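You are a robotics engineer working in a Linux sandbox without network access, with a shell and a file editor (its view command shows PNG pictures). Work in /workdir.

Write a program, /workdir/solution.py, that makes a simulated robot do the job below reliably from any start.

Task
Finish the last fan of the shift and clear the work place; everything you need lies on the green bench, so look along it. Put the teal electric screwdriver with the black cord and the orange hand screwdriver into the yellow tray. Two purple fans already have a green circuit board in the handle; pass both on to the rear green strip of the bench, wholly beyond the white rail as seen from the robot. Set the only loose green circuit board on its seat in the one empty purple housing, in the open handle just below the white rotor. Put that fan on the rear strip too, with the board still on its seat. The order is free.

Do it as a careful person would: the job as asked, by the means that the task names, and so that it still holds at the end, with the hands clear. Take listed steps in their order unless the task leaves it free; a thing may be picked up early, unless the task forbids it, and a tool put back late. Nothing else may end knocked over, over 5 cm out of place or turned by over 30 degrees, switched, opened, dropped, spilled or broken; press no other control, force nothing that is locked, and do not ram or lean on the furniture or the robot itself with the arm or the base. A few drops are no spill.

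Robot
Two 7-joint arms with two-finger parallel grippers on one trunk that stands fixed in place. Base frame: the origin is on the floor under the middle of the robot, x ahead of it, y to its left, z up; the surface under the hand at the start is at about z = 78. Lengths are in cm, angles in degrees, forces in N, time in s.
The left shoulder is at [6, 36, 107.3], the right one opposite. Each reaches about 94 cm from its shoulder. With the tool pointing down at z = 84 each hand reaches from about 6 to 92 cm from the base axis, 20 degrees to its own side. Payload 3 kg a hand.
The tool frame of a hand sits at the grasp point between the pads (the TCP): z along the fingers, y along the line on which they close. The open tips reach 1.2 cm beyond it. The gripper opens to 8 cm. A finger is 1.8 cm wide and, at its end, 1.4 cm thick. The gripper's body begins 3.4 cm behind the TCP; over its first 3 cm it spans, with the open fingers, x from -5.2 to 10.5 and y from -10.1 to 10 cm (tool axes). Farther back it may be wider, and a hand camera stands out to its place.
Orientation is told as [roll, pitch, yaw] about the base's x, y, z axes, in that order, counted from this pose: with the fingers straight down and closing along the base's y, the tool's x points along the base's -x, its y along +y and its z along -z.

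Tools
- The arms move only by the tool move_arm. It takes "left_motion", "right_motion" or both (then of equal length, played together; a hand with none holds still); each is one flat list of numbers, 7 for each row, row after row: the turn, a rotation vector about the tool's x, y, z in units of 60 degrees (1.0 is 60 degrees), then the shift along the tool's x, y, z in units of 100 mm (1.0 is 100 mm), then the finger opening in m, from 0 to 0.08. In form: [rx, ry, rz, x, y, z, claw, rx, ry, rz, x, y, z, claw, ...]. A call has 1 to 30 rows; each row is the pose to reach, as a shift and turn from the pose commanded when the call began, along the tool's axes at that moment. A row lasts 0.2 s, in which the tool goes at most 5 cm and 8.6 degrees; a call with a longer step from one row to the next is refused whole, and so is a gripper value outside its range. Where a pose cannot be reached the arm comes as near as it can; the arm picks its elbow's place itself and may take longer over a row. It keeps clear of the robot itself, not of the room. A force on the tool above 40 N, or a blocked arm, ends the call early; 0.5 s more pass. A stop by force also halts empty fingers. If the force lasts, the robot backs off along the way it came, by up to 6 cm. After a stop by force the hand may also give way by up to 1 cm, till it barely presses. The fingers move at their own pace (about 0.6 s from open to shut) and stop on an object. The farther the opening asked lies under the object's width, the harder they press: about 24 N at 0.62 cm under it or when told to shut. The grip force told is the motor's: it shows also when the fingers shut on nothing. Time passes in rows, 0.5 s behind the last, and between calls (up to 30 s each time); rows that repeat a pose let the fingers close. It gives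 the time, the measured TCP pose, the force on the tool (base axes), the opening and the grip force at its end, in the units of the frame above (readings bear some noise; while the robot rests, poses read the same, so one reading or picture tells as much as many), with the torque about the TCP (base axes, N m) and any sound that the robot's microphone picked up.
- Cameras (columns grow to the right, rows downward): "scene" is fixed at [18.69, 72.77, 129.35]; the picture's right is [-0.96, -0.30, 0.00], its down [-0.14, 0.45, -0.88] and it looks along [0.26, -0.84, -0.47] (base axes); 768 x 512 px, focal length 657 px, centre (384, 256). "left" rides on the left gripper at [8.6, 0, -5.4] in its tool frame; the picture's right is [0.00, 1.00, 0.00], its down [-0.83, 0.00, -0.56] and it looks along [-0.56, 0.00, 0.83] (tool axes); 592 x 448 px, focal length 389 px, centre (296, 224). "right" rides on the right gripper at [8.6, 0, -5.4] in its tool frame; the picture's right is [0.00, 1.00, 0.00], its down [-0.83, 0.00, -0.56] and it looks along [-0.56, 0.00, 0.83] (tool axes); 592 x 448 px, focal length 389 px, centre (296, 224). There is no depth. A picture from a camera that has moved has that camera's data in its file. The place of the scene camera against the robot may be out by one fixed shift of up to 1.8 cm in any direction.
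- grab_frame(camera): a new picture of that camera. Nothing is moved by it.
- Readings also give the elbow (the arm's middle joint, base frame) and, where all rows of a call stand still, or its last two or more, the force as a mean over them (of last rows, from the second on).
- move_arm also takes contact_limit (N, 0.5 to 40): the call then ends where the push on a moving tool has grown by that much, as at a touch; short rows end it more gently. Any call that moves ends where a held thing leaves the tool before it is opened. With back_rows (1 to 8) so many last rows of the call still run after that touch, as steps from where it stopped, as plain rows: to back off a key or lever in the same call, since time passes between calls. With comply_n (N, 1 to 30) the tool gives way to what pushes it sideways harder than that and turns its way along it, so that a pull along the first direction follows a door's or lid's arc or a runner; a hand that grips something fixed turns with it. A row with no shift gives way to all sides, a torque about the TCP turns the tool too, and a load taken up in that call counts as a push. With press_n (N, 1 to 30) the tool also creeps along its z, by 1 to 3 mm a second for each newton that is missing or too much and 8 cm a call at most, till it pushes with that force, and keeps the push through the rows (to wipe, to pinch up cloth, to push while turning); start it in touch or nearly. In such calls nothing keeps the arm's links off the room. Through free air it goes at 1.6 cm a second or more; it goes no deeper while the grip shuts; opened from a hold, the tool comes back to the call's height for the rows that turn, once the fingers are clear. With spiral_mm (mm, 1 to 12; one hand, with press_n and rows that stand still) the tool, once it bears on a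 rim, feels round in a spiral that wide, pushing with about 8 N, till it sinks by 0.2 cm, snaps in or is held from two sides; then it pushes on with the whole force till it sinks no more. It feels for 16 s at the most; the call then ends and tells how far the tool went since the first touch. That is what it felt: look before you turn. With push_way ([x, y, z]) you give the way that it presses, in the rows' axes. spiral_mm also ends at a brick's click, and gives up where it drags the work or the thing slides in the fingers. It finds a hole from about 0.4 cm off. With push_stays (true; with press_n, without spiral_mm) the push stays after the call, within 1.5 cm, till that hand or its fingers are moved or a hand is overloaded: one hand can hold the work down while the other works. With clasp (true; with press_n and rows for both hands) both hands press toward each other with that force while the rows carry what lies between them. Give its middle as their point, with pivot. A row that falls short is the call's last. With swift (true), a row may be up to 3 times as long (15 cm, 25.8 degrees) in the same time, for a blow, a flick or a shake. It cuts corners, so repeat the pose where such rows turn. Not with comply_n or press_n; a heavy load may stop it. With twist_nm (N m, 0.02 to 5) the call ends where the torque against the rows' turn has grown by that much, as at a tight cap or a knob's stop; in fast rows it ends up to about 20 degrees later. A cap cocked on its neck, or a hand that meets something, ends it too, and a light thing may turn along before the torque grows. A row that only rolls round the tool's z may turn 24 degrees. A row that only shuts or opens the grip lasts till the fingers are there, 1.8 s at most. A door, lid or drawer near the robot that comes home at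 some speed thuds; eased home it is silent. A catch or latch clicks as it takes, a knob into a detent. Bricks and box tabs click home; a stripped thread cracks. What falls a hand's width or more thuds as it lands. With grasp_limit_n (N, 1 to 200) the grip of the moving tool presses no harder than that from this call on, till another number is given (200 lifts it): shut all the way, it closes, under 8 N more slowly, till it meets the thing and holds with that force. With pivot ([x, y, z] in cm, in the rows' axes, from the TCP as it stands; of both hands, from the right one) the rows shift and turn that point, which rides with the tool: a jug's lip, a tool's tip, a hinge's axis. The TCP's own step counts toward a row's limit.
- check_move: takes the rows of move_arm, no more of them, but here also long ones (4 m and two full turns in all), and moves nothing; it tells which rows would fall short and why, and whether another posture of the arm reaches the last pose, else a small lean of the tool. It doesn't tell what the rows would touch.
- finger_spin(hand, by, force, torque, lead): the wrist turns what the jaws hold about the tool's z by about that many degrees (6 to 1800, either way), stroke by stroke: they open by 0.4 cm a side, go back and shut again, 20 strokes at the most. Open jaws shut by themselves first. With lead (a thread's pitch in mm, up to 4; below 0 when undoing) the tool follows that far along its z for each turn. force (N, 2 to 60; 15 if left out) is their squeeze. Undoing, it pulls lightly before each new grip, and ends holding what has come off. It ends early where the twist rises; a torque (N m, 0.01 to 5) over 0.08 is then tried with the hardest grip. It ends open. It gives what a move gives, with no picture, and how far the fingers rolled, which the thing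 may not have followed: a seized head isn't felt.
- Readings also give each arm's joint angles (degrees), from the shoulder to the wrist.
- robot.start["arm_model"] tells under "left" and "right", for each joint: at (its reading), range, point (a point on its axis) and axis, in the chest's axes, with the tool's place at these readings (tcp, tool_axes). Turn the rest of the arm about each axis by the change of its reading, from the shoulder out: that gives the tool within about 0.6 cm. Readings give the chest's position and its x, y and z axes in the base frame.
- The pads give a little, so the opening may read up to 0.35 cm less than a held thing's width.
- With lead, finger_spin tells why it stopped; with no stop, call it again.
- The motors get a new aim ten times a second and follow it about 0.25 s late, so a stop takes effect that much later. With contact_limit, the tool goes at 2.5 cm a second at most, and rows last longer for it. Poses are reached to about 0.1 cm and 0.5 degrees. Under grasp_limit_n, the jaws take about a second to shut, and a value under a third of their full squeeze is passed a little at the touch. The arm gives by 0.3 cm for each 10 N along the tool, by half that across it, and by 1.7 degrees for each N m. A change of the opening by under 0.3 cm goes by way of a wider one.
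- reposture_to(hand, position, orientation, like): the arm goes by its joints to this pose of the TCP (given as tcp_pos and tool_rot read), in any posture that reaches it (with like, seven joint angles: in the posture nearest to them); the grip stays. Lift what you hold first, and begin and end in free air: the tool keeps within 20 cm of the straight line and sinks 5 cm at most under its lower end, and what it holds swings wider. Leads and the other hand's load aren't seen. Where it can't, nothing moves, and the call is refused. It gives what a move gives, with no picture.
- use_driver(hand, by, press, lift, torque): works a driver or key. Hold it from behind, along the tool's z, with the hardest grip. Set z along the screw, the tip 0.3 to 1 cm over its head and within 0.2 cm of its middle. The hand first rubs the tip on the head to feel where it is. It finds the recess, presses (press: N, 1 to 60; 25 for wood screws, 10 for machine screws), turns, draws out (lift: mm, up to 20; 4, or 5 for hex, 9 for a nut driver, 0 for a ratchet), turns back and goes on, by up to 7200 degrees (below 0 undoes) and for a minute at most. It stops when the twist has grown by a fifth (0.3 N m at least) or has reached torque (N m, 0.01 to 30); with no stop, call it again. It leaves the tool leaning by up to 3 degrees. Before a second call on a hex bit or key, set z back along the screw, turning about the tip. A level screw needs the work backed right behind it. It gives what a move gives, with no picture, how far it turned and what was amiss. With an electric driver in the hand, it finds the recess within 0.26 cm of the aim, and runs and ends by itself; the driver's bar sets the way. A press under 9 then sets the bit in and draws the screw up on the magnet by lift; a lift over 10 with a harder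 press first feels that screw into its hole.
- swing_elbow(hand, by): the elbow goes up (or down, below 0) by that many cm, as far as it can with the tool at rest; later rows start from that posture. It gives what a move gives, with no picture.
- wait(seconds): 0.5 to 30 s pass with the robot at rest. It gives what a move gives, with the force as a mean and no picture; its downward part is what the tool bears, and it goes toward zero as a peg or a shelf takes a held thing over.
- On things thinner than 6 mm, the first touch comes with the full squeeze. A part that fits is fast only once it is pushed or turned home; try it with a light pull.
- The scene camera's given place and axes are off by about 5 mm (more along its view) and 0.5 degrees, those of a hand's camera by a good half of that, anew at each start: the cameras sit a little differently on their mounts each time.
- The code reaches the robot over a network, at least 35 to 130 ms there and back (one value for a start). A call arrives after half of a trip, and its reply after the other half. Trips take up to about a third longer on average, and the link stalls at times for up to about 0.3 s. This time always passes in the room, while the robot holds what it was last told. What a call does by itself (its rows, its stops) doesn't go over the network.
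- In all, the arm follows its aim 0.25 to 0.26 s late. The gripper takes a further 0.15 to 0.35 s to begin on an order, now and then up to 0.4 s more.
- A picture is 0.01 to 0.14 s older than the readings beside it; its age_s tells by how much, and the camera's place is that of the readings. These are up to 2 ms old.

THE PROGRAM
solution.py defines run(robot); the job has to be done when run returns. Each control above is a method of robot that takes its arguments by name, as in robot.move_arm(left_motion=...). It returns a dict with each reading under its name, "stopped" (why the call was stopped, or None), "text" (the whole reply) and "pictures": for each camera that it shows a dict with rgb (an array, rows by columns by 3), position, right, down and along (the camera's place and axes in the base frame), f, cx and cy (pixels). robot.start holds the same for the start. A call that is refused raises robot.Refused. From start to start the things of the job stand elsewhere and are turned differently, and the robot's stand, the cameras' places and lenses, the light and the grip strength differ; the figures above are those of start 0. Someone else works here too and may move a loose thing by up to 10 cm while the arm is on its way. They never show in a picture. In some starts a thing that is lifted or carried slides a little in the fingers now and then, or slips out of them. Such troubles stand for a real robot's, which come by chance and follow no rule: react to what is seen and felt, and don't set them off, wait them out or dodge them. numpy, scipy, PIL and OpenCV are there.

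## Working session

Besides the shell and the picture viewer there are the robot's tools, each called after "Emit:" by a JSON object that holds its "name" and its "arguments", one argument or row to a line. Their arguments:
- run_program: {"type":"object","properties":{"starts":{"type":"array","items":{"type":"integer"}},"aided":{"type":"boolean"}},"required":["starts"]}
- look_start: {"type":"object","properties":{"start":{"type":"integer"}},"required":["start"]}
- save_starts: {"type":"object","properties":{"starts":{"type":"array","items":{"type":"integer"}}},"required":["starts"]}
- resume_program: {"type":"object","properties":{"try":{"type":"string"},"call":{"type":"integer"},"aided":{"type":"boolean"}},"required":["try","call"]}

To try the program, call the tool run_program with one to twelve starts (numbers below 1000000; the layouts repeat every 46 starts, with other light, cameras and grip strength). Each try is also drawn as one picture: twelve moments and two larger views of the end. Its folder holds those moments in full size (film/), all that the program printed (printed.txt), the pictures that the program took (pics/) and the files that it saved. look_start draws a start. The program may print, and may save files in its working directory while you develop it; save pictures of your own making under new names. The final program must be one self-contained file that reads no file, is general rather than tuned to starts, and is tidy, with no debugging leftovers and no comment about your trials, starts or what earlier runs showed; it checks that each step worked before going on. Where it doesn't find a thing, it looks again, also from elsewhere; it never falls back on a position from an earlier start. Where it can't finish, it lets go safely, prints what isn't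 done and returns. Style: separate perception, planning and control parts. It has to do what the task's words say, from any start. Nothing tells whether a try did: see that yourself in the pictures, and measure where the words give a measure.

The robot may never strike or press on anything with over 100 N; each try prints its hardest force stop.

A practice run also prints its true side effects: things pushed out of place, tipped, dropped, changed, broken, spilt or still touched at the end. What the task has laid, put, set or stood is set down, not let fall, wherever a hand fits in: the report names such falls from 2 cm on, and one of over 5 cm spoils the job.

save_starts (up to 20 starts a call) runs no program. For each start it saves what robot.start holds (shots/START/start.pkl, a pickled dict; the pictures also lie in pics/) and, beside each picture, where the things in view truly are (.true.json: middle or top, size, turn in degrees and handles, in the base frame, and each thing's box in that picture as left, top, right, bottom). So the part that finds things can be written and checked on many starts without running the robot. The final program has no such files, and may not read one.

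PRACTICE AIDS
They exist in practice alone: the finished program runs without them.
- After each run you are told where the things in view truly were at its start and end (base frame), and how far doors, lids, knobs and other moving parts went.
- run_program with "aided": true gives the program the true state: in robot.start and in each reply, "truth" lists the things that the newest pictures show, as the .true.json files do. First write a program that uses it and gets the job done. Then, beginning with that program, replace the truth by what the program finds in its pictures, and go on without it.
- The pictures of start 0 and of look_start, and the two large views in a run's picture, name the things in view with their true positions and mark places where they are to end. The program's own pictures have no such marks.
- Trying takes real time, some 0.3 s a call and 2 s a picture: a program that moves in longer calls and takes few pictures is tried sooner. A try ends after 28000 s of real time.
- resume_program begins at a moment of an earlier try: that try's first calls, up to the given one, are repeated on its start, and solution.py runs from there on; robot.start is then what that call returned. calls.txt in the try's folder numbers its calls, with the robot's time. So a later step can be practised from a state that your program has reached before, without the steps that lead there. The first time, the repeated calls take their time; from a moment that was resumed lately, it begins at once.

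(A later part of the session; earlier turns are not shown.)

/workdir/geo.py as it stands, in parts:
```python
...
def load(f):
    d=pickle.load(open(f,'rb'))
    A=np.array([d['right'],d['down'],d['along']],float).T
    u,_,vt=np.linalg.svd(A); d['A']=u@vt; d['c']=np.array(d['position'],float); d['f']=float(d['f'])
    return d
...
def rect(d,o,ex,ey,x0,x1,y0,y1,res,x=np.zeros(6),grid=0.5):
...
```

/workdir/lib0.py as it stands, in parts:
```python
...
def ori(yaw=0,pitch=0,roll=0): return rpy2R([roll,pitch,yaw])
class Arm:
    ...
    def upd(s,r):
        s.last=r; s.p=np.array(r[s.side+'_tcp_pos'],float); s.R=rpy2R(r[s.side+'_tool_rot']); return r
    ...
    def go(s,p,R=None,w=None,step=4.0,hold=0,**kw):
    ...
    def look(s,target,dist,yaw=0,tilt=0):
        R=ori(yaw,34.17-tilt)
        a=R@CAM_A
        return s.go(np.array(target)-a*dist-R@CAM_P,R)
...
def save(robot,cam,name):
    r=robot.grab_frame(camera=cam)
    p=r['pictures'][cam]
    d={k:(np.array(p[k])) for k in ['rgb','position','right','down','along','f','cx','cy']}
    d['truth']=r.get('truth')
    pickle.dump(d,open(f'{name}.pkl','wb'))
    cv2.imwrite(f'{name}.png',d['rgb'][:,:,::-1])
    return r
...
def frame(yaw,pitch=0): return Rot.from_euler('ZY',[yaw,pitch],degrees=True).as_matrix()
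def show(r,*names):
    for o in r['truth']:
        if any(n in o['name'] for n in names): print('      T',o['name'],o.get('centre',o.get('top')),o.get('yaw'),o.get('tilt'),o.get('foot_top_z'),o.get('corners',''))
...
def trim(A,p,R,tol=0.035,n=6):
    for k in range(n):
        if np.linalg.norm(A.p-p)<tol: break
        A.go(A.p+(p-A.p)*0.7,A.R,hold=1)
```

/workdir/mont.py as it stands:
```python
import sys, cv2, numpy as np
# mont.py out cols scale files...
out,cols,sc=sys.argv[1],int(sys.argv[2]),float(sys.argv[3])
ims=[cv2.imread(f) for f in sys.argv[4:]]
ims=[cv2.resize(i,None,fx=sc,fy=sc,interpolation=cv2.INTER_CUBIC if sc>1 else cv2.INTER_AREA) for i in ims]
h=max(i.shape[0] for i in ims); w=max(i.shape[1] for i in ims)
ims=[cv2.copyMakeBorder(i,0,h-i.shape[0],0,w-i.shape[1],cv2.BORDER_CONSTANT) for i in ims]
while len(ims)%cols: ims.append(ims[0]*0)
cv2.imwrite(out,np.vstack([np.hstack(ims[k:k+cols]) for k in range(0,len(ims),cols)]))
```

Emit:
{"name": "run_program", "arguments": {
  "starts": [0],
  "aided": true
}}

```text
start 0: the program ran to its end; ended at 64 s after 40 calls; force stops 0; side effects: none; picture: runs/006_start0/film.png
truly, at the start (base frame, cm): electric screwdriver middle [29.7, -26.0, 79.9], turned 7.0 degrees; yellow tray middle [50.8, -39.7, 80.0], turned -91.0 degrees; hand screwdriver middle [47.1, 21.3, 79.5], turned -76.0 degrees; right finished fan housing middle [63.0, 18.7, 81.3], turned -93.0 degrees; rear bench strip top [84.0, 1.0, 78.0], turned -90.0 degrees; left finished fan housing middle [63.0, 28.0, 81.3], turned -96.0 degrees; circuit board middle [56.3, -17.8, 78.4], turned -155.0 degrees; current fan board seat top [37.2, -0.2, 80.8], turned 56.0 degrees; current fan housing middle [36.5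, -0.1, 80.5], turned 56.0 degrees; display lead middle [61.3, 18.0, 82.4]; motor lead middle [62.2, 20.5, 82.6]; wide display plug middle [58.3, 18.7, 81.6], turned 57.0 degrees; fitted circuit board middle [62.3, 18.5, 82.1], turned -93.0 degrees; narrow motor plug middle [60.6, 21.5, 81.5], turned -93.0 degrees; display lead middle [62.0, 26.2, 82.6]; wide display plug middle [60.3, 25.6, 81.5], turned -96.0 degrees
truly, at the end (base frame, cm): electric screwdriver middle [29.7, -26.0, 79.9], turned 7.0 degrees; yellow tray middle [50.8, -39.7, 80.0], turned -91.0 degrees; hand screwdriver middle [47.1, 21.3, 79.5], turned -76.0 degrees; right finished fan housing middle [63.0, 18.7, 81.3], turned -93.0 degrees; rear bench strip top [84.0, 1.0, 78.0], turned -90.0 degrees; left finished fan housing middle [63.0, 28.0, 81.3], turned -96.0 degrees; circuit board middle [56.3, -17.8, 78.4], turned -155.0 degrees; current fan board seat top [37.4, 0.2, 80.8], turned 59.0 degrees; current fan housing middle [36.6, 0.2, 80.5], turned 59.0 degrees; current fan rotor middle [32.5, 2.8, 82.0], turned to 4.4 degrees (shut 0.0, open 360.0); display lead middle [37.4, 3.0, 81.5]; motor lead middle [37.2, -1.8, 81.5]; wide display plug middle [39.3, 4.2, 80.0], turned -4.0 degrees; narrow motor plug middle [40.0, -3.3, 80.8], turned 100.0 degrees; rusty screw middle [37.2, -12.5, 80.1], turned -18.0 degrees; screw middle [37.8, -12.6, 80.1], turned -86.0 degrees
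truly, parts that move: torque ring turns from 0 (shut) to 180 (open) degrees: 45 at the start, 45 to 45 on the way, 45 at the end; current fan rotor turns from 0 (shut) to 360 (open) degrees: -0 at the start, -0 to 4.9 on the way, 4.4 at the end; screwdriver bit turns from 0 (shut) to 360 (open) degrees: -0 at the start, -0 to -0 on the way, -0 at the end; start lever turns from 0 (shut) to 8 (open) degrees: -0 at the start, -0 to -0 on the way, -0 at the end
 current fan housing [36.6, 0.2, 80.5] 59.0 0 [78.0, 83.0] 
      T motor lead [37.2, -1.8, 81.4] None None None [[39.8, -3.2, 80.8], [35.3, 0.3, 81.7], [35.3, 0.3, 81.7], [39.8, -3.2, 80.8]]
      T display lead [37.4, 3.0, 81.5] None None None [[39.4, 4.2, 80.2], [39.4, 4.2, 80.2], [36.1, 1.6, 81.7], [36.3, 1.5, 82.0]]
r [36.31 -2.13 83.82] e [ 0.04  0.05 -0.02] [0.1, 0.1, 146.4] F [-0.4, 0.4, -0.4] w 0.0 18.8  t 41.0
r [36.08 -2.26 83.82] e [-0.06 -0.06  0.02] [-0.2, -0.3, 139.6] F [0.7, 0.4, 0.1] w 0.0 18.8  t 42.1
r [34.91 -2.49 83.82] e [ 0.14  0.06 -0.02] [0.0, 0.0, 110.0] F [0.5, 0.0, -0.1] w 0.0 18.7  t 43.5
r [33.78 -2.11 83.82] e [-0.06 -0.05 -0.07] [-0.1, -0.1, 79.8] F [0.1, 0.2, 0.3] w 0.0 18.8  t 45.2
      T current fan housing [36.6, 0.2, 80.5] 59.0 0 [78.0, 83.0] 
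      T motor lead [37.2, -1.8, 81.5] None None None [[39.8, -3.2, 80.8], [35.3, 0.3, 81.7], [35.3, 0.3, 81.7], [39.8, -3.2, 80.8]]
      T display lead [37.4, 3.0, 81.5] None None None [[39.4, 4.2, 80.2], [39.4, 4.2, 80.2], [36.1, 1.6, 81.7], [36.3, 1.5, 82.0]]
      T narrow motor plug [40.0, -3.3, 80.8] 106.0 90 [80.5, 81.0] 
      T wide display plug [39.3, 4.2, 80.0] -4.0 3 [79.6, 80.4] 
r [33.72 -2.16 83.05] e [-0.03 -0.04  0.02] [0.0, 0.0, 80.0] F [-0.2, 0.2, 0.0] w 0.0 18.7  t 46.6
r [33.69 -2.2  83.07] e [0. 0. 0.] [0.0, 0.0, 80.0] F [0.8, -0.5, 0.4] w 1.2 0.0  t 48.4
r [33.69 -2.2  86.07] e [ 0.11  0.03 -0.04] [0.0, -0.1, 80.0] F [0.4, -0.1, 0.4] w 1.2 0.1  t 50.3
r [34.67  1.12 86.34] e [-0.07 -0.01  0.07] [0.4, 24.2, 146.8] F [0.9, 0.1, 0.0] w 1.2 0.0  t 52.9
      T current fan housing [36.6, 0.2, 80.5] 59.0 0 [78.0, 83.0] 
      T display lead [37.4, 3.0, 81.5] None None None [[39.4, 4.2, 80.2], [39.4, 4.2, 80.2], [36.1, 1.6, 81.7], [36.3, 1.5, 82.0]]
      T motor lead [37.2, -1.8, 81.5] None None None [[39.8, -3.2, 80.8], [35.3, 0.3, 81.7], [35.3, 0.3, 81.7], [39.8, -3.2, 80.8]]
      T wide display plug [39.3, 4.2, 80.0] -4.0 3 [79.6, 80.4] 
      T narrow motor plug [40.0, -3.3, 80.8] 100.0 90 [80.5, 81.0] 
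      T current fan housing [36.6, 0.2, 80.5] 59.0 0 [78.0, 83.0] 
      T display lead [37.4, 3.0, 81.5] None None None [[39.4, 4.2, 80.2], [39.4, 4.2, 80.2], [36.1, 1.6, 81.7], [36.3, 1.5, 82.0]]
      T motor lead [37.2, -1.8, 81.5] None None None [[39.8, -3.2, 80.8], [35.3, 0.3, 81.7], [35.3, 0.3, 81.7], [39.8, -3.2, 80.8]]
      T wide display plug [39.3, 4.2, 80.0] -4.0 3 [79.6, 80.4] 
      T narrow motor plug [40.0, -3.3, 80.8] 100.0 90 [80.5, 81.0]
```

```bash
cd /workdir; d=$(ls -d runs/* | tail -1); cut -c1-150 $d/printed.txt | head -32; python3 mont.py v/a.png 3 1 $d/{at0,shut0,out0,top0,at1,shut1,out1,top1,top2}.png
```

```text
l [ 45  40 110] e [-0.05  0.01 -0.04] [0.0, 0.0, 0.0] F [-0.1, 0.0, 1.0] w 8.0 0.0  t 2.8
r [3.805e+01 7.000e-02 9.000e+01] e [-0.05  0.18 -0.01] [-0.1, 0.3, 86.6] F [-0.1, 0.1, -0.7] w 1.2 0.1  t 5.8
r [3.805e+01 7.000e-02 8.500e+01] e [-0.   -0.09  0.06] [-0.3, -0.2, 146.2] F [-0.5, 0.3, -0.5] w 1.2 0.1  t 8.3
r [3.805e+01 7.000e-02 8.500e+01] e [-0.05  0.05  0.01] [0.0, 0.2, 146.1] F [0.6, 0.4, 0.5] w 1.2 0.0  t 9.6
r [3.805e+01 7.000e-02 8.292e+01] e [ 0.08 -0.17 -0.02] [0.1, -0.2, 146.1] F [0.8, -0.3, 1.1] w 1.2 0.0  t 11.6
r [3.808e+01 2.000e-02 8.291e+01] e [-0.01 -0.02  0.01] [0.1, -0.3, 146.1] F [0.2, -0.7, -0.9] w 1.2 0.1  t 12.7
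r [3.806e+01 5.000e-02 8.292e+01] e [ 0.04  0.05 -0.04] [0.0, -0.2, 146.1] F [0.7, -0.9, 1.4] w 1.21 0.4  t 13.7
r [38.1   0.1  82.88] e [0. 0. 0.] [0.0, -0.2, 146.1] F [-0.2, 0.0, 0.6] w 0.0 20.6  t 16.4
      T current fan housing [36.5, -0.1, 80.5] 56.0 0 [78.0, 83.0] 
      T display lead [38.4, -0.1, 81.6] None None None [[40.7, -1.7, 80.8], [36.0, 1.3, 81.7], [36.0, 1.3, 81.7], [40.7, -1.7, 80.8]]
      T motor lead [37.0, -2.1, 81.6] None None None [[39.5, -3.4, 80.8], [35.1, 0.0, 81.7], [35.1, 0.0, 81.7], [39.5, -3.4, 80.8]]
r [37.85  0.19 83.82] e [-0.   -0.05 -0.06] [0.0, -0.2, 146.6] F [0.5, 0.2, -0.3] w 0.0 20.8  t 18.0
r [38.14  1.13 83.82] e [ 0.02  0.09 -0.01] [0.1, -0.1, 173.1] F [0.2, -0.6, -0.6] w 0.0 20.5  t 19.5
r [37.92  2.2  83.82] e [-0.04  0.04  0.03] [0.2, 0.1, -156.9] F [0.0, 0.1, 1.0] w 0.0 20.7  t 21.1
r [37.2   3.02 83.82] e [ 0.04 -0.03  0.01] [0.3, 0.2, -127.1] F [0.3, -0.1, 0.3] w 0.0 20.3  t 22.8
      T current fan housing [36.9, 0.3, 80.5] 60.0 0 [78.0, 83.0] 
      T display lead [37.7, 3.0, 82.3] None None None [[39.9, 3.8, 81.5], [39.9, 3.8, 81.5], [36.3, 1.7, 81.8], [36.5, 1.6, 82.0]]
      T wide display plug [39.9, 3.7, 81.3] -4.0 36 [80.8, 81.9] 
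      T motor lead [37.5, -1.7, 81.6] None None None [[40.0, -3.0, 80.8], [35.5, 0.3, 81.7], [35.5, 0.3, 81.7], [40.0, -3.0, 80.8]]
      T narrow motor plug [40.3, -3.2, 80.8] 99.0 90 [80.5, 81.0] 
r [37.24  2.99 83.13] e [-0.06  0.09 -0.04] [0.2, 0.1, -126.7] F [-0.8, 0.2, 0.4] w 0.0 21.3  t 24.2
r [37.18  3.08 83.09] e [ 0.04 -0.11  0.  ] [0.2, 0.1, -126.8] F [0.5, 0.5, 0.3] w 1.18 0.0  t 26.2
r [37.22  2.97 86.09] e [ 0.    0.06 -0.07] [0.2, 0.1, -126.8] F [-0.9, -0.4, -1.0] w 1.19 0.1  t 28.1
r [34.67  1.12 86.34] e [-0.01 -0.02  0.11] [-0.2, 24.1, 145.8] F [0.4, 0.5, 0.4] w 1.19 0.0  t 31.1
      T current fan housing [36.6, 0.4, 80.5] 61.0 0 [78.0, 83.0] 
      T display lead [37.3, 3.1, 81.5] None None None [[39.2, 4.4, 80.2], [39.2, 4.4, 80.2], [36.0, 1.7, 81.7], [36.4, 1.6, 82.2]]
      T motor lead [37.2, -1.6, 81.6] None None None [[39.9, -2.9, 80.8], [35.3, 0.3, 81.7], [35.3, 0.3, 81.7], [39.9, -2.9, 80.8]]
      T wide display plug [39.2, 4.4, 80.0] -5.0 3 [79.6, 80.4] 
      T narrow motor plug [40.1, -3.0, 80.8] 70.0 90 [80.5, 81.0] 
r [36.44 -2.35 85.  ] e [-0.02 -0.07 -0.08] [0.1, 0.0, 146.6] F [-2.0, -0.7, -0.8] w 1.19 0.0  t 32.9
r [36.44 -2.35 82.92] e [0.04 0.08 0.15] [0.1, 0.0, 146.6] F [0.6, 0.2, -1.0] w 1.19 0.1  t 35.0
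r [36.45 -2.32 82.96] e [-0.03 -0.08  0.03] [0.1, 0.1, 146.6] F [-0.3, 0.1, -0.2] w 1.19 0.0  t 36.0
```

View /workdir/v/a.png

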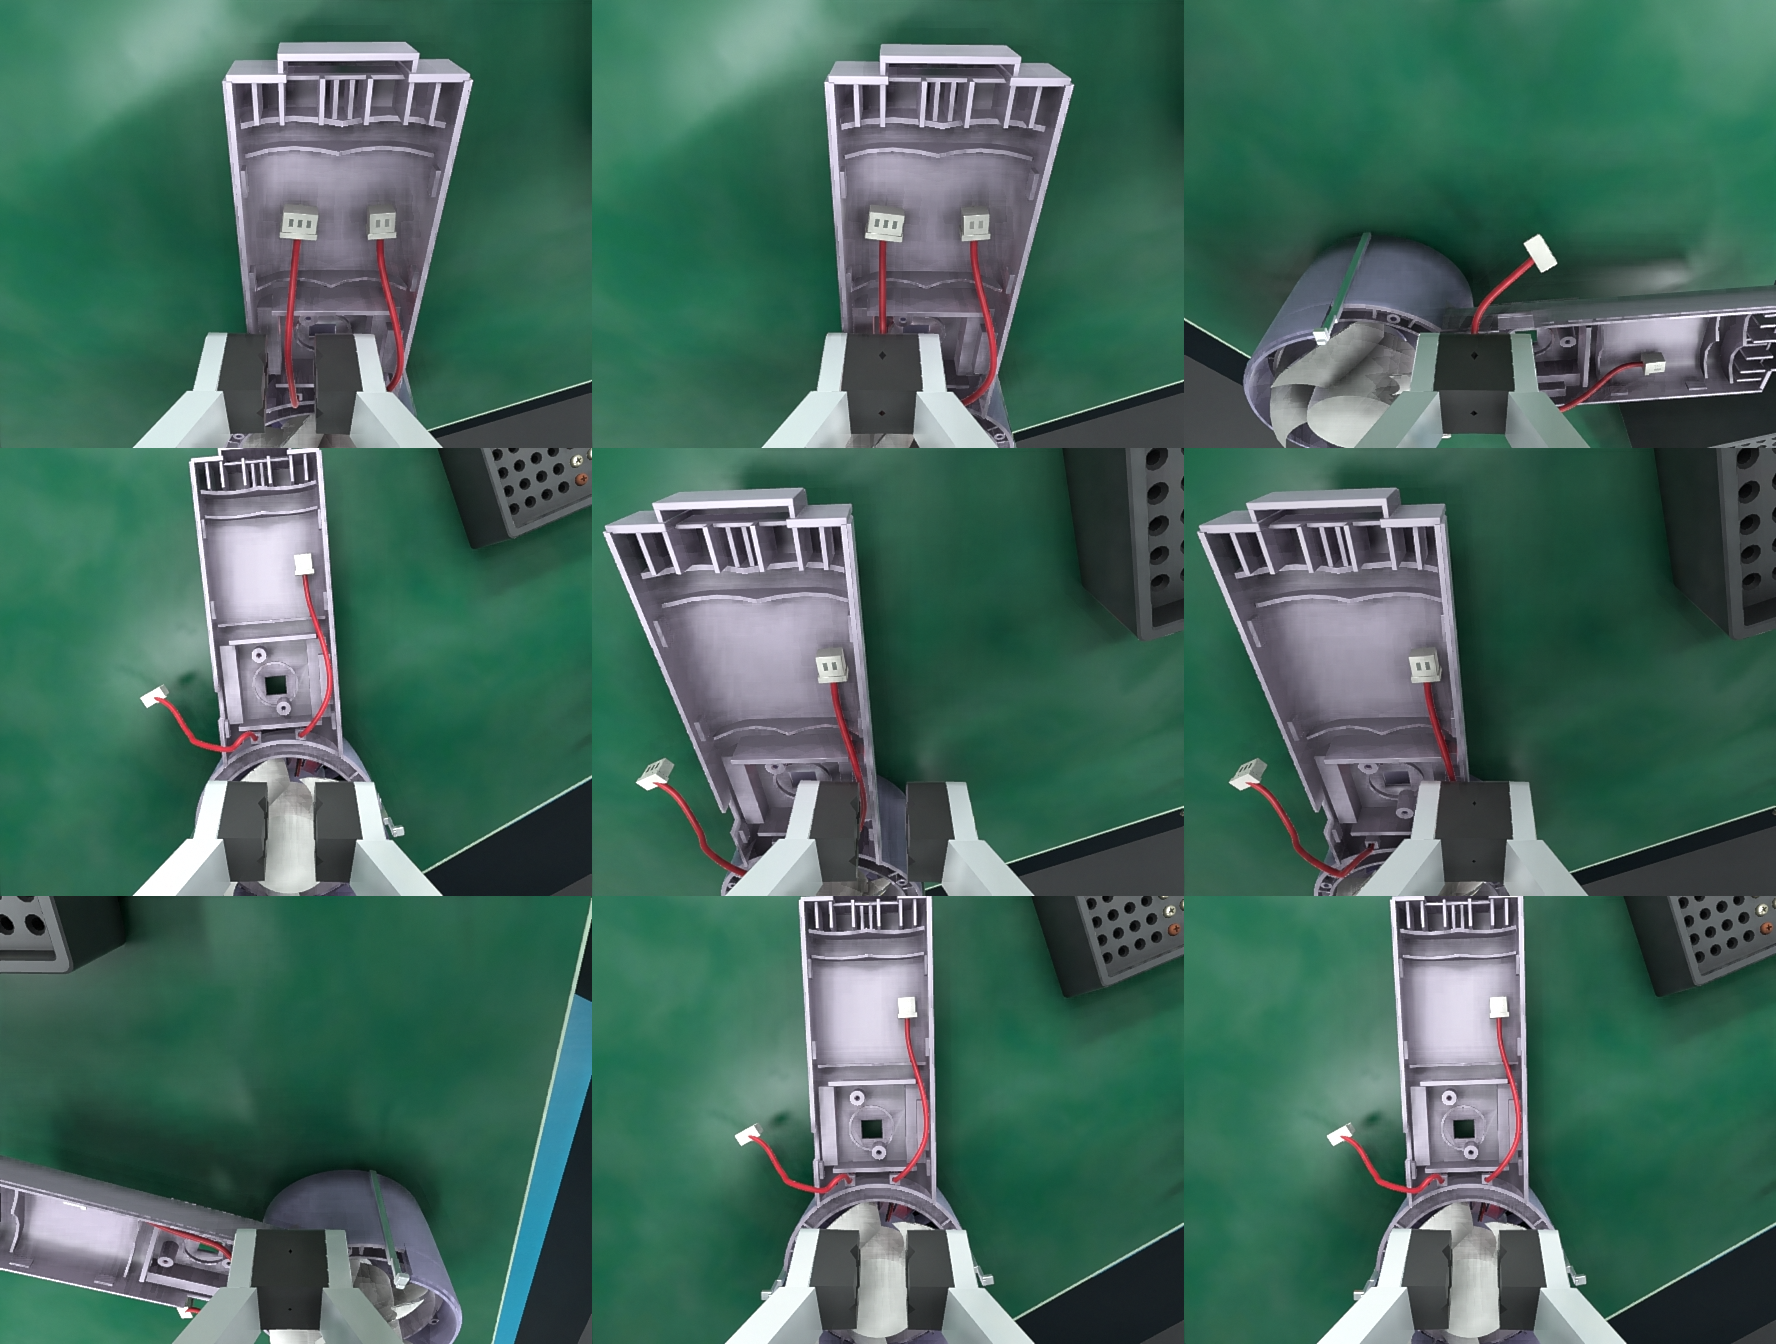

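```bash
cd /workdir; cat > t6.py <<'E'
from geo import *
x=np.load('cal0r.npy')
th=np.radians(97); ex=np.array([np.cos(th),np.sin(th),0]); ey=np.array([-np.sin(th),np.cos(th),0]); o=np.array([29.7,-26,79.9])
ims=[rect(load(f),o,ex,ey,-14,18,-4,4.5,0.017,x,grid=1) for f in ['runs/002_start0/e_top.pkl','runs/003_start0/e1.pkl']]
ims.append(rect(load('runs/003_start0/e2.pkl'),o-ey*2.4,ex,np.array([0,0,1.]),-14,18,-2,4,0.017,x,grid=1))
cv2.imwrite('v/a.png',np.vstack(ims))
E
python3 t6.py
```

```text
(no output)
```

View /workdir/v/a.png

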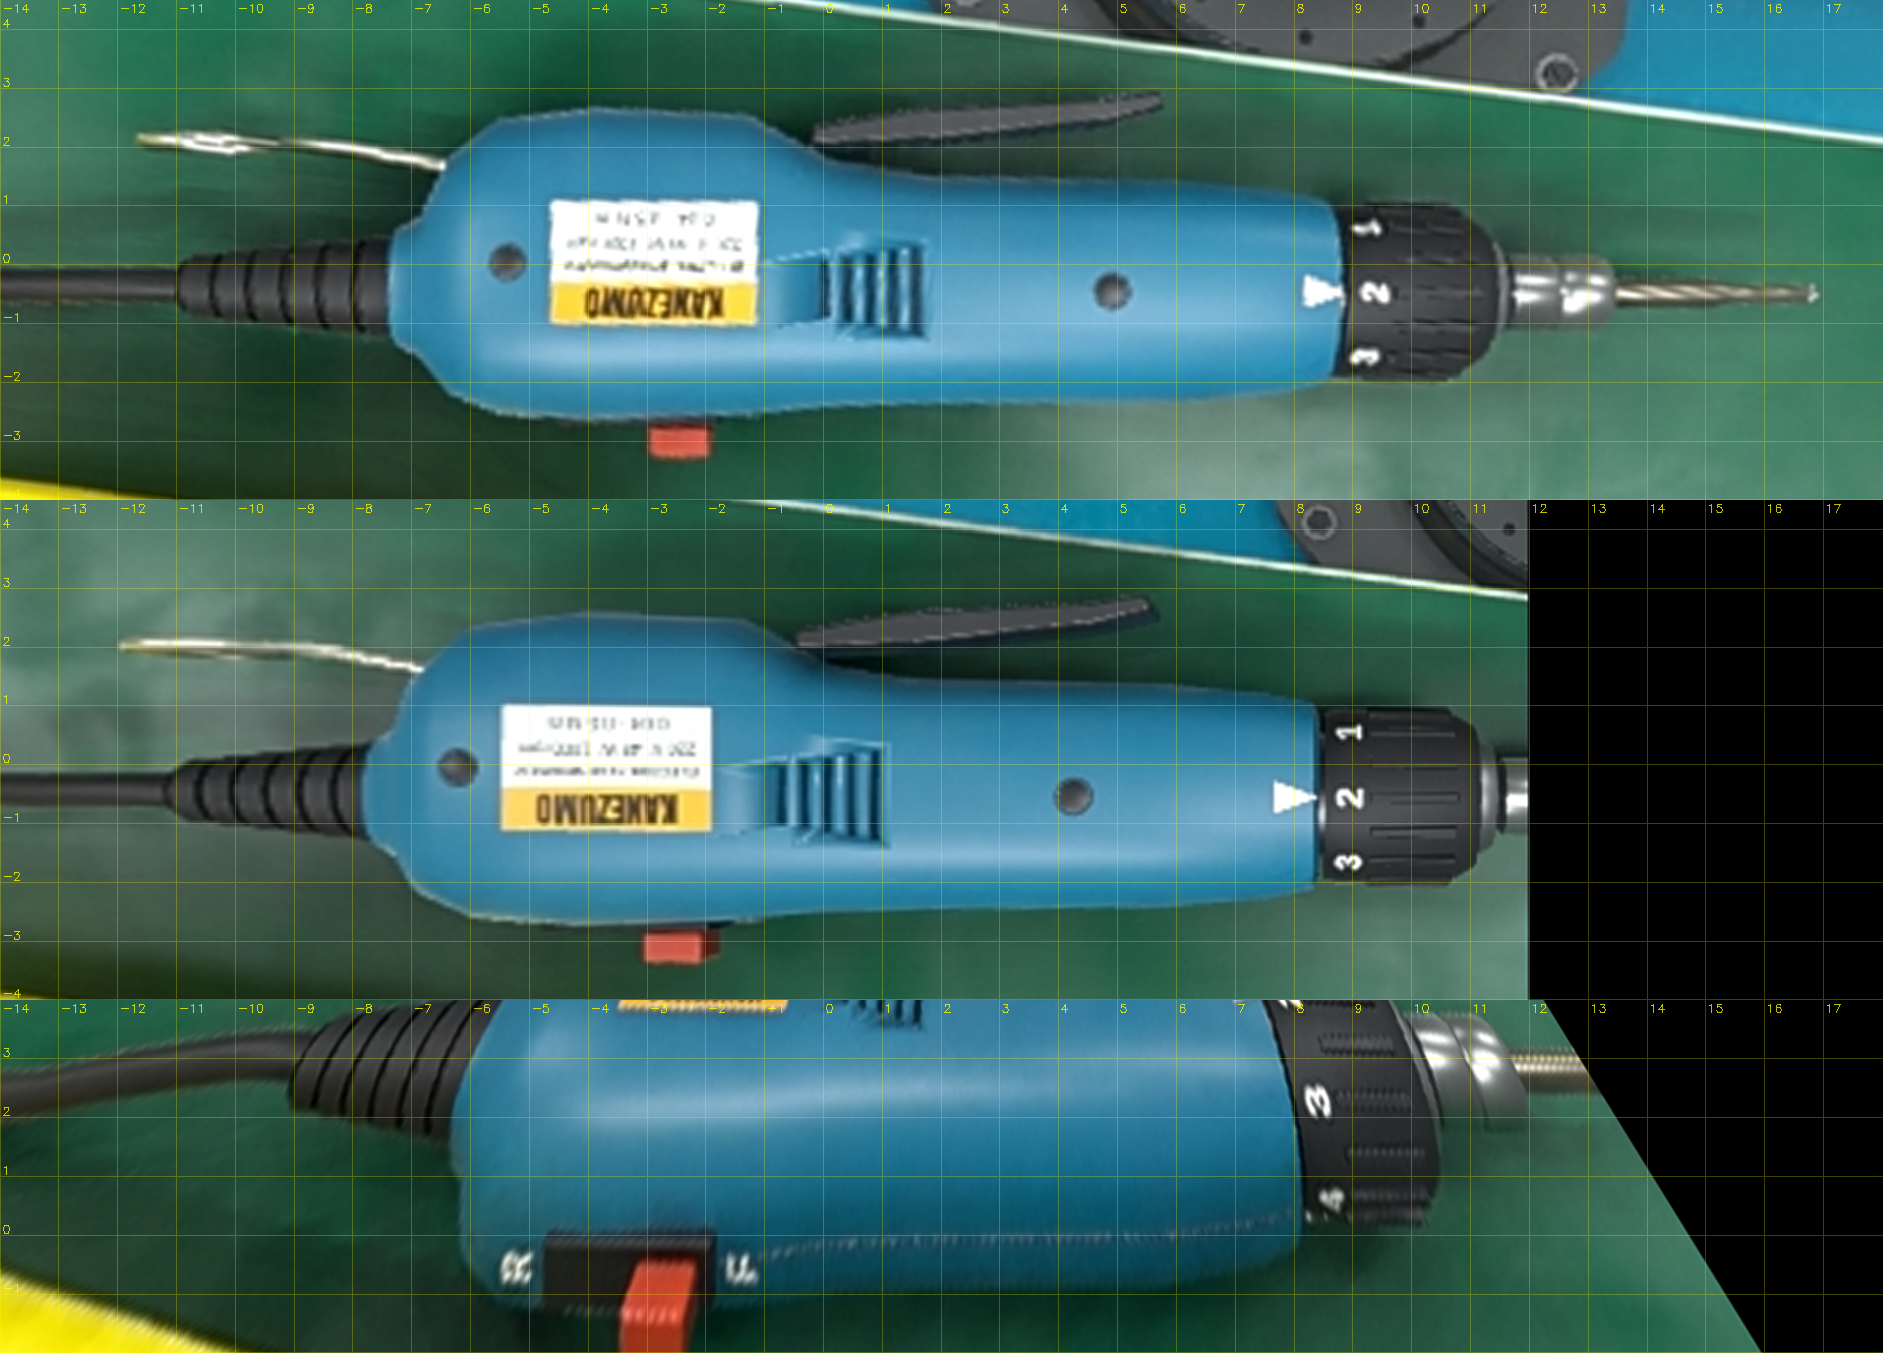

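```bash
cd /workdir; cat > body.py <<'E'
def run(robot):
    L=Arm(robot,'left'); A=Arm(robot,'right')
    def ft(A):
        r=A.upd(robot.wait(seconds=1)); print('   FT',r[A.side+'_wrist_force'],r[A.side+'_ft_torque'])
    F=frame(97); o=np.array([29.7,-26,79.9])
    for s in (-0.85,-4.4):
        p=o+F@np.array([s,0.0,-0.1])
        A.go(p+[0,0,12],ori(97),0.07); A.go(p+[0,0,4],ori(97),hold=1); ft(A)
        A.go(p,ori(97),step=1,hold=1); trim(A,p,ori(97),0.1,2)
        A.go(A.p,A.R,0.0,hold=5,grasp_limit_n=200); r=save(robot,'right',f'e{s}'); show(r,'electric')
        A.go(p+[0,0,3],A.R,step=0.7); ft(A); r=save(robot,'scene',f'eup{s}'); show(r,'electric')
        if s<-3: break
        A.go(p+[0,0,0.1],A.R,step=0.7); A.go(A.p,A.R,0.07,hold=3); A.go(p+[0,0,6],A.R)
    A.go(p+[0,0,7],A.R,step=1)
    T=np.array([50.8,-41,80.3]); yaw=10
    q=T+frame(yaw)@np.array([-4.4-2.3,0,0])
    A.go(q+[0,0,6.5],ori(yaw),step=2); ft(A); r=save(robot,'scene',f'eover'); show(r,'electric')
    A.go(q-[0,0,0.5],ori(yaw),step=0.5,contact_limit=3); ft(A)
    A.go(A.p,A.R,0.07,hold=3); A.go(A.p+[0,0,10],A.R)
    A.look(T,32,0,0); r=save(robot,'right',f'etray'); show(r,'electric','tray')
    # finished fan by the handle
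    for o,yaw,goal in [([63,18.7,78.8],-93,[80,12,78]),([63,28,78.8],-96,[80,32,78])]:
        F=frame(yaw); p=np.array(o)+F@np.array([-0.1,-4.6,3.0]); Y=yaw+90
        L.go(p+[0,0,8],ori(Y),0.06,hold=1); ft(L)
        L.go(p,ori(Y),step=1,hold=1); save(robot,'left',f'fat{yaw}')
        L.go(L.p,L.R,0.0,hold=5,grasp_limit_n=200); r=save(robot,'left',f'fshut{yaw}'); show(r,'finished fan h')
        L.go(p+[0,0,3],L.R,step=0.7); ft(L); r=save(robot,'scene',f'fup{yaw}'); show(r,'finished fan h')
        q=np.array(goal)+frame(-180)@np.array([-0.1,-4.6,3.0])
        L.go(p+[8,0,6],L.R,step=2)
        L.go(q+[0,0,6],ori(-90),step=2)
        L.go(q-[0,0,0.3],ori(-90),step=0.5,contact_limit=2); ft(L)
        L.go(L.p,L.R,0.06,hold=3); L.go(L.p+[0,0,8],L.R); r=save(robot,'scene',f'fdone{yaw}'); show(r,'finished fan h')
    p=np.array([45.7,26.8,79.5])
    L.go(p+[0,0,10],ori(-76),0.06,hold=1); ft(L); save(robot,'left','h')
    L.go(p,ori(-76),step=1,hold=1)
    L.go(L.p,L.R,0.0,hold=5,grasp_limit_n=200)
    L.go(p+[0,0,3],L.R,step=0.7); ft(L); r=save(robot,'scene',f'hup'); show(r,'hand s')
    L.go(p+[0,0,0.1],L.R,step=0.7); L.go(L.p,L.R,0.06,hold=3); L.go(p+[0,0,10],L.R)
    L.look(p+[1,-4,0],25,0,0);  r=save(robot,'left',f'htop'); show(r,'hand s')
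E
cat lib0.py body.py > solution.py
```

```text
(no output)
```

Emit:
{"name": "run_program", "arguments": {
  "starts": [0],
  "aided": true
}}

```text
start 0: the program ran to its end; ended at 122 s after 79 calls; force stops 3, the hardest at 56 N; side effects: board tray was pushed out of place; board tray is still touched; picture: runs/007_start0/film.png
truly, at the start (base frame, cm): electric screwdriver middle [29.7, -26.0, 79.9], turned 7.0 degrees; yellow tray middle [50.8, -39.7, 80.0], turned -91.0 degrees; hand screwdriver middle [47.1, 21.3, 79.5], turned -76.0 degrees; right finished fan housing middle [63.0, 18.7, 81.3], turned -93.0 degrees; rear bench strip top [84.0, 1.0, 78.0], turned -90.0 degrees; left finished fan housing middle [63.0, 28.0, 81.3], turned -96.0 degrees; circuit board middle [56.3, -17.8, 78.4], turned -155.0 degrees; current fan board seat top [37.2, -0.2, 80.8], turned 56.0 degrees; current fan housing middle [36.5, -0.1, 80.5], turned 56.0 degrees; display lead middle [61.3, 18.0, 82.4]; motor lead middle [62.2, 20.5, 82.6]; wide display plug middle [58.3, 18.7, 81.6], turned 57.0 degrees; fitted circuit board middle [62.3, 18.5, 82.1], turned -93.0 degrees; narrow motor plug middle [60.6, 21.5, 81.5], turned -93.0 degrees; display lead middle [62.0, 26.2, 82.6]; wide display plug middle [60.3, 25.6, 81.5], turned -96.0 degrees
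truly, at the end (base frame, cm): electric screwdriver middle [31.4, -27.3, 79.9], turned -6.0 degrees; yellow tray middle [51.2, -44.1, 81.5], turned -91.0 degrees; hand screwdriver middle [47.4, 21.3, 79.5], turned -75.0 degrees; right finished fan housing middle [80.1, 12.0, 80.5], turned -179.0 degrees; left finished fan housing middle [80.0, 32.1, 80.5], turned 179.0 degrees; circuit board middle [56.3, -17.8, 78.4], turned -155.0 degrees; current fan board seat top [37.2, -0.2, 80.8], turned 56.0 degrees; current fan housing middle [36.5, -0.1, 80.5], turned 56.0 degrees; direction switch middle [34.1, -29.9, 79.9], slid to 0.0 (shut 0.0, open 1.4); start lever middle [29.4, -24.3, 79.9], turned to -0.0 degrees (shut 0.0, open 8.0); torque ring middle [32.9, -17.6, 79.9], turned to 46.3 degrees (shut 0.0, open 180.0); screwdriver bit middle [33.3, -14.6, 79.9], turned to -0.0 degrees (shut 0.0, open 360.0); screw tray middle [44.5, -14.9, 79.5], turned -96.0 degrees; display lead middle [38.4, -0.2, 81.6]; current fan rotor middle [32.5, 2.6, 82.0], turned to -0.0 degrees (shut 0.0, open 360.0); motor lead middle [37.0, -2.1, 81.6]
truly, parts that move: start lever turns from 0 (shut) to 8 (open) degrees: -0 at the start, -0 to -0 on the way, -0 at the end; torque ring turns from 0 (shut) to 180 (open) degrees: 45 at the start, 44.8 to 46.3 on the way, 46.3 at the end; screwdriver bit turns from 0 (shut) to 360 (open) degrees: -0 at the start, -0 to -0 on the way, -0 at the end; direction switch slides from 0 (shut) to 14 (open) mm: 0.1 at the start, -0 to 0.1 on the way, 0 at the end; left finished fan rotor turns from 0 (shut) to 360 (open) degrees: -0 at the start, -0 to 7.8 on the way, 7.8 at the end; right finished fan rotor turns from 0 (shut) to 360 (open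) degrees: 6.8 at the start, 6.8 to 6.8 on the way, 6.8 at the end; current fan rotor turns from 0 (shut) to 360 (open) degrees: -0 at the start, -0 to -0 on the way, -0 at the end
[ 0.03  0.04 -0.1 ] [0.0, -0.1, -6.2] F [-0.5, 0.8, 0.6] w 5.99 0.0  t 82.2
l [58.47 28.62 81.7 ] e [-0.02 -0.02  0.  ] [0.3, 0.1, -6.2] F [-0.3, 0.4, -0.6] w 4.19 23.7  t 84.6
      T right finished fan housing [80.1, 12.0, 80.5] -179.0 0 [78.0, 83.0] 
      T left finished fan housing [63.0, 28.0, 81.3] -97.0 0 [78.8, 83.8] 
l [58.44 28.58 84.8 ] e [0.05 0.13 0.03] [0.3, 0.1, -6.2] F [-0.8, -0.1, -0.5] w 4.19 24.1  t 86.4
   FT [0.1, 0.8, -0.7] [-0.01, 0.06, -0.01]
      T right finished fan housing [80.1, 12.0, 80.5] -179.0 0 [78.0, 83.0] 
      T left finished fan housing [63.0, 28.1, 84.4] -97.0 0 [81.9, 86.9] 
l [66.44 28.58 87.8 ] e [-0.04 -0.07  0.  ] [0.3, 0.2, -6.2] F [0.3, 0.5, -0.5] w 4.19 23.9  t 89.8
l [80.1 36.6 87. ] e [ 0.07 -0.1   0.2 ] [0.1, 0.0, -89.4] F [0.0, -1.0, -0.7] w 4.19 24.0  t 92.8
l [80.1 36.6 80.7] e [-0.05  0.1   0.19] [0.1, 0.0, -90.2] F [0.2, -0.1, 0.2] w 4.19 23.8 stopped in row 14 (left hand): the force on the tool changed by as much as was asked; the commanded pose now lies on the row's line, as far along as the tool got t 96.5
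   FT [0.0, -1.1, -0.5] [0.03, 0.01, 0.0]
l [80.05 36.71 80.89] e [ 0.   -0.01  0.01] [0.1, 0.0, -90.2] F [0.1, -0.6, -0.2] w 6.01 0.0  t 100.0
l [80.05 36.7  88.9 ] e [ 0.02  0.02 -0.06] [0.0, -0.1, -90.2] F [-0.1, 0.7, -0.8] w 6.01 0.1  t 101.0
      T right finished fan housing [80.1, 12.0, 80.5] -179.0 0 [78.0, 83.0] 
      T left finished fan housing [80.0, 32.1, 80.5] 179.0 0 [78.0, 83.0] 
l [45.7 26.8 89.5] e [0.25 0.16 0.1 ] [0.0, -0.2, -75.9] F [-0.1, -0.7, -0.1] w 6.01 0.0  t 103.8
   FT [1.4, -0.9, -0.5] [0.01, -0.01, 0.0]
l [45.7 26.8 79.5] e [-0.32  0.07  0.04] [-0.2, 0.4, -76.1] F [-0.1, -0.2, 0.0] w 6.01 0.1  t 108.7
l [45.38 26.87 79.54] e [0.   0.01 0.01] [-0.2, 0.4, -76.0] F [1.0, -0.4, 1.1] w 3.22 23.8  t 110.9
l [45.7 26.8 82.5] e [ 0.01 -0.09 -0.11] [-0.2, 0.4, -76.0] F [-0.2, -0.7, -0.9] w 3.22 24.0  t 112.5
   FT [0.3, -0.3, 0.0] [-0.01, 0.0, -0.02]
      T hand screwdriver [47.3, 21.1, 82.5] -75.0 6 [80.7, 84.2] 
l [45.7 26.8 79.6] e [-0.01  0.06  0.02] [0.2, 0.1, -76.1] F [-0.6, -0.5, -0.3] w 3.22 24.2  t 116.0
l [45.69 26.86 79.62] e [0.   0.01 0.  ] [0.2, 0.1, -76.1] F [-0.8, -0.3, -0.3] w 6.01 0.1  t 117.8
l [45.7 26.8 89.5] e [ 0.16  0.   -0.12] [0.2, 0.0, -76.1] F [-0.4, -0.1, -0.3] w 6.01 0.1  t 119.1
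l [50.78 22.8  95.2 ] e [ 0.03 -0.06  0.08] [0.5, 34.6, 0.6] F [0.4, 0.6, -0.6] w 6.01 0.0  t 121.9
      T hand screwdriver [47.4, 21.3, 79.5] -75.0 0 [78.0, 81.1]
```

```bash
cd /workdir; d=$(ls -d runs/* | tail -1); grep -v "^[lr] .*[0-9]  t " $d/printed.txt | cut -c1-200; grep " w [2-5]" $d/printed.txt | cut -c1-130 | head -20; python3 mont.py v/a.png 3 0.85 $d/{e-0.85,e-4.4,eup-4.4,etray,fshut-93,fup-93,fdone-96,htop,hup}.png
```

```text
   FT [-0.5, 0.3, -0.5] [0.02, 0.02, 0.0]
      T electric screwdriver [29.8, -25.9, 79.9] 7.0 90 [78.0, 81.8] 
   FT [0.0, 0.3, -4.3] [-0.1, -0.02, 0.0]
      T electric screwdriver [29.7, -25.9, 82.8] 7.0 90 [80.8, 84.7] 
   FT [0.4, 0.3, 0.1] [0.0, -0.01, -0.01]
r [ 30.24 -30.37  79.8 ] e [0.23 0.73 1.28] [-2.5, 0.2, 98.2] F [2.1, 0.4, -0.6] w 7.02 0.0 stopped in row 7 (right hand): the force on the tool passed its limit at 51 N (the readings are from after t
      T electric screwdriver [29.7, -25.9, 79.9] 7.0 90 [78.0, 81.8] 
   FT [-1.1, -0.9, -2.0] [0.01, 0.03, 0.19]
      T electric screwdriver [29.8, -25.9, 80.5] 6.0 85 [77.5, 83.5] 
r [ 44.2  -42.16  86.8 ] e [-13.09  10.82  -5.23] [-0.9, -0.4, 87.9] F [-3.2, -0.1, 0.2] w 5.22 23.7 stopped in row 3 (right hand): the force on the tool passed its limit at 52 N (the readings are fro
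   FT [0.8, -3.0, -1.4] [0.05, 0.0, -0.17]
      T electric screwdriver [31.4, -27.0, 80.9] -6.0 82 [77.5, 84.4] 
r [ 44.2  -42.16  79.8 ] e [-13.13  10.81   1.63] [-0.8, -0.6, 87.2] F [-1.4, 0.2, -2.3] w 5.22 23.2 stopped in row 2 (right hand): the force on the tool changed by as much as was asked; the commanded
   FT [-1.8, 0.0, -1.8] [0.01, -0.09, -0.01]
r [ 54.88 -41.   103.  ] e [-22.41   9.11 -17.99] [3.0, 2.3, 78.7] F [-9.0, -0.2, -1.0] w 6.36 0.0 stopped in row 3 (right hand): the force on the tool passed its limit at 56 N (the readings are from 
      T electric screwdriver [31.4, -27.3, 79.9] -6.0 90 [78.0, 81.8] 
      T yellow tray [51.2, -44.0, 81.6] -91.0 6 [77.8, 85.3] 
      T screw tray [44.5, -14.9, 79.5] -96.0 0 [78.0, 81.0] 
   FT [-0.4, -1.0, 0.5] [0.0, -0.02, 0.02]
      T right finished fan housing [62.9, 18.7, 81.3] -93.0 0 [78.8, 83.8] 
      T left finished fan housing [63.0, 28.0, 81.3] -96.0 0 [78.8, 83.8] 
   FT [-0.4, -0.3, -0.6] [-0.03, 0.05, -0.04]
      T right finished fan housing [63.0, 18.8, 84.0] -93.0 0 [81.5, 86.5] 
      T left finished fan housing [63.0, 28.0, 81.3] -96.0 0 [78.8, 83.8] 
l [80.1 16.6 80.7] e [-0.05  0.12  0.52] [0.0, 0.1, -90.2] F [-0.3, 0.8, -0.5] w 4.2 23.9 stopped in row 13 (left hand): the force on the tool changed by as much as was asked; the commanded pose now l
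   FT [0.1, 0.2, -0.8] [0.03, 0.0, -0.02]
      T right finished fan housing [80.1, 12.0, 80.5] -179.0 0 [78.0, 83.0] 
      T left finished fan housing [63.0, 28.0, 81.3] -96.0 0 [78.8, 83.8] 
   FT [-0.4, 0.3, 0.4] [0.0, -0.03, 0.01]
      T right finished fan housing [80.1, 12.0, 80.5] -179.0 0 [78.0, 83.0] 
      T left finished fan housing [63.0, 28.0, 81.3] -97.0 0 [78.8, 83.8] 
   FT [0.1, 0.8, -0.7] [-0.01, 0.06, -0.01]
      T right finished fan housing [80.1, 12.0, 80.5] -179.0 0 [78.0, 83.0] 
      T left finished fan housing [63.0, 28.1, 84.4] -97.0 0 [81.9, 86.9] 
l [80.1 36.6 80.7] e [-0.05  0.1   0.19] [0.1, 0.0, -90.2] F [0.2, -0.1, 0.2] w 4.19 23.8 stopped in row 14 (left hand): the force on the tool changed by as much as was asked; the commanded pose now l
   FT [0.0, -1.1, -0.5] [0.03, 0.01, 0.0]
      T right finished fan housing [80.1, 12.0, 80.5] -179.0 0 [78.0, 83.0] 
      T left finished fan housing [80.0, 32.1, 80.5] 179.0 0 [78.0, 83.0] 
   FT [1.4, -0.9, -0.5] [0.01, -0.01, 0.0]
   FT [0.3, -0.3, 0.0] [-0.01, 0.0, -0.02]
      T hand screwdriver [47.3, 21.1, 82.5] -75.0 6 [80.7, 84.2] 
      T hand screwdriver [47.4, 21.3, 79.5] -75.0 0 [78.0, 81.1] 
r [ 29.89 -26.84  79.85] e [0.   0.01 0.  ] [0.1, 0.2, 96.8] F [1.1, -0.3, 0.3] w 5.05 24.4  t 13.7
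r [ 29.8  -26.84  82.8 ] e [ 0.04  0.08 -0.07] [0.1, 0.3, 96.8] F [-0.9, 0.5, -4.1] w 5.05 24.2  t 15.5
r [ 29.8  -26.84  79.9 ] e [ 0.05  0.01 -0.01] [0.1, 0.4, 96.8] F [0.6, 0.3, -4.4] w 5.05 24.2  t 18.9
r [ 30.25 -30.24  80.05] e [ 0.    0.01 -0.04] [-2.1, 0.0, 98.1] F [-1.3, -0.4, 3.0] w 5.22 24.0  t 31.6
r [ 30.24 -30.37  82.8 ] e [ 0.04  0.11 -1.86] [-1.9, 0.1, 98.3] F [-1.6, -0.2, -3.1] w 5.21 23.8  t 32.8
r [ 30.24 -30.37  86.8 ] e [ 0.15  0.17 -5.74] [-2.0, 0.1, 98.1] F [-1.7, 1.1, -3.2] w 5.2 23.5  t 35.4
r [ 44.2  -42.16  86.8 ] e [-13.09  10.82  -5.23] [-0.9, -0.4, 87.9] F [-3.2, -0.1, 0.2] w 5.22 23.7 stopped in row 3 (right hand)
r [ 44.2  -42.16  79.8 ] e [-13.13  10.81   1.63] [-0.8, -0.6, 87.2] F [-1.4, 0.2, -2.3] w 5.22 23.2 stopped in row 2 (right hand)
l [58.41 19.04 89.8 ] e [ 0.01 -0.   -0.23] [0.1, -0.2, -2.8] F [-0.1, 0.7, 1.2] w 5.99 0.2  t 52.0
l [58.41 19.04 81.8 ] e [-0.1  -0.08  0.24] [0.0, 0.3, -3.4] F [0.1, 0.7, -0.6] w 5.99 0.2  t 56.1
l [58.31 18.96 82.04] e [-0.02  0.03  0.05] [0.0, 0.3, -3.4] F [-0.1, 0.3, 0.3] w 4.18 24.2  t 58.5
l [58.41 19.04 84.8 ] e [-0.04  0.03 -0.02] [0.0, 0.3, -3.4] F [0.0, 0.2, -0.2] w 4.18 24.0  t 60.1
l [66.41 19.04 87.8 ] e [ 0.07 -0.    0.07] [-0.3, 0.0, -3.3] F [0.0, 0.1, -1.2] w 4.18 24.0  t 63.5
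l [80.1 16.6 87. ] e [ 0.02  0.03 -0.02] [0.0, -0.1, -89.5] F [0.0, -0.2, 0.1] w 4.2 24.0  t 66.6
l [80.1 16.6 80.7] e [-0.05  0.12  0.52] [0.0, 0.1, -90.2] F [-0.3, 0.8, -0.5] w 4.2 23.9 stopped in row 13 (left hand): the force
l [80.06 16.73 81.23] e [ 0.   -0.01  0.  ] [-0.1, 0.6, -90.2] F [-0.5, 0.3, 0.3] w 5.99 0.0  t 73.4
l [80.06 16.72 89.23] e [ 0.1   0.05 -0.13] [-0.2, 0.6, -90.2] F [0.8, 0.2, -0.1] w 5.99 0.1  t 74.5
l [58.44 28.58 89.8 ] e [-0.12 -0.01  0.2 ] [-0.5, -0.3, -6.1] F [-0.2, -0.6, -0.3] w 5.99 0.1  t 77.9
l [58.44 28.58 81.8 ] e [ 0.03  0.04 -0.1 ] [0.0, -0.1, -6.2] F [-0.5, 0.8, 0.6] w 5.99 0.0  t 82.2
l [58.47 28.62 81.7 ] e [-0.02 -0.02  0.  ] [0.3, 0.1, -6.2] F [-0.3, 0.4, -0.6] w 4.19 23.7  t 84.6
```

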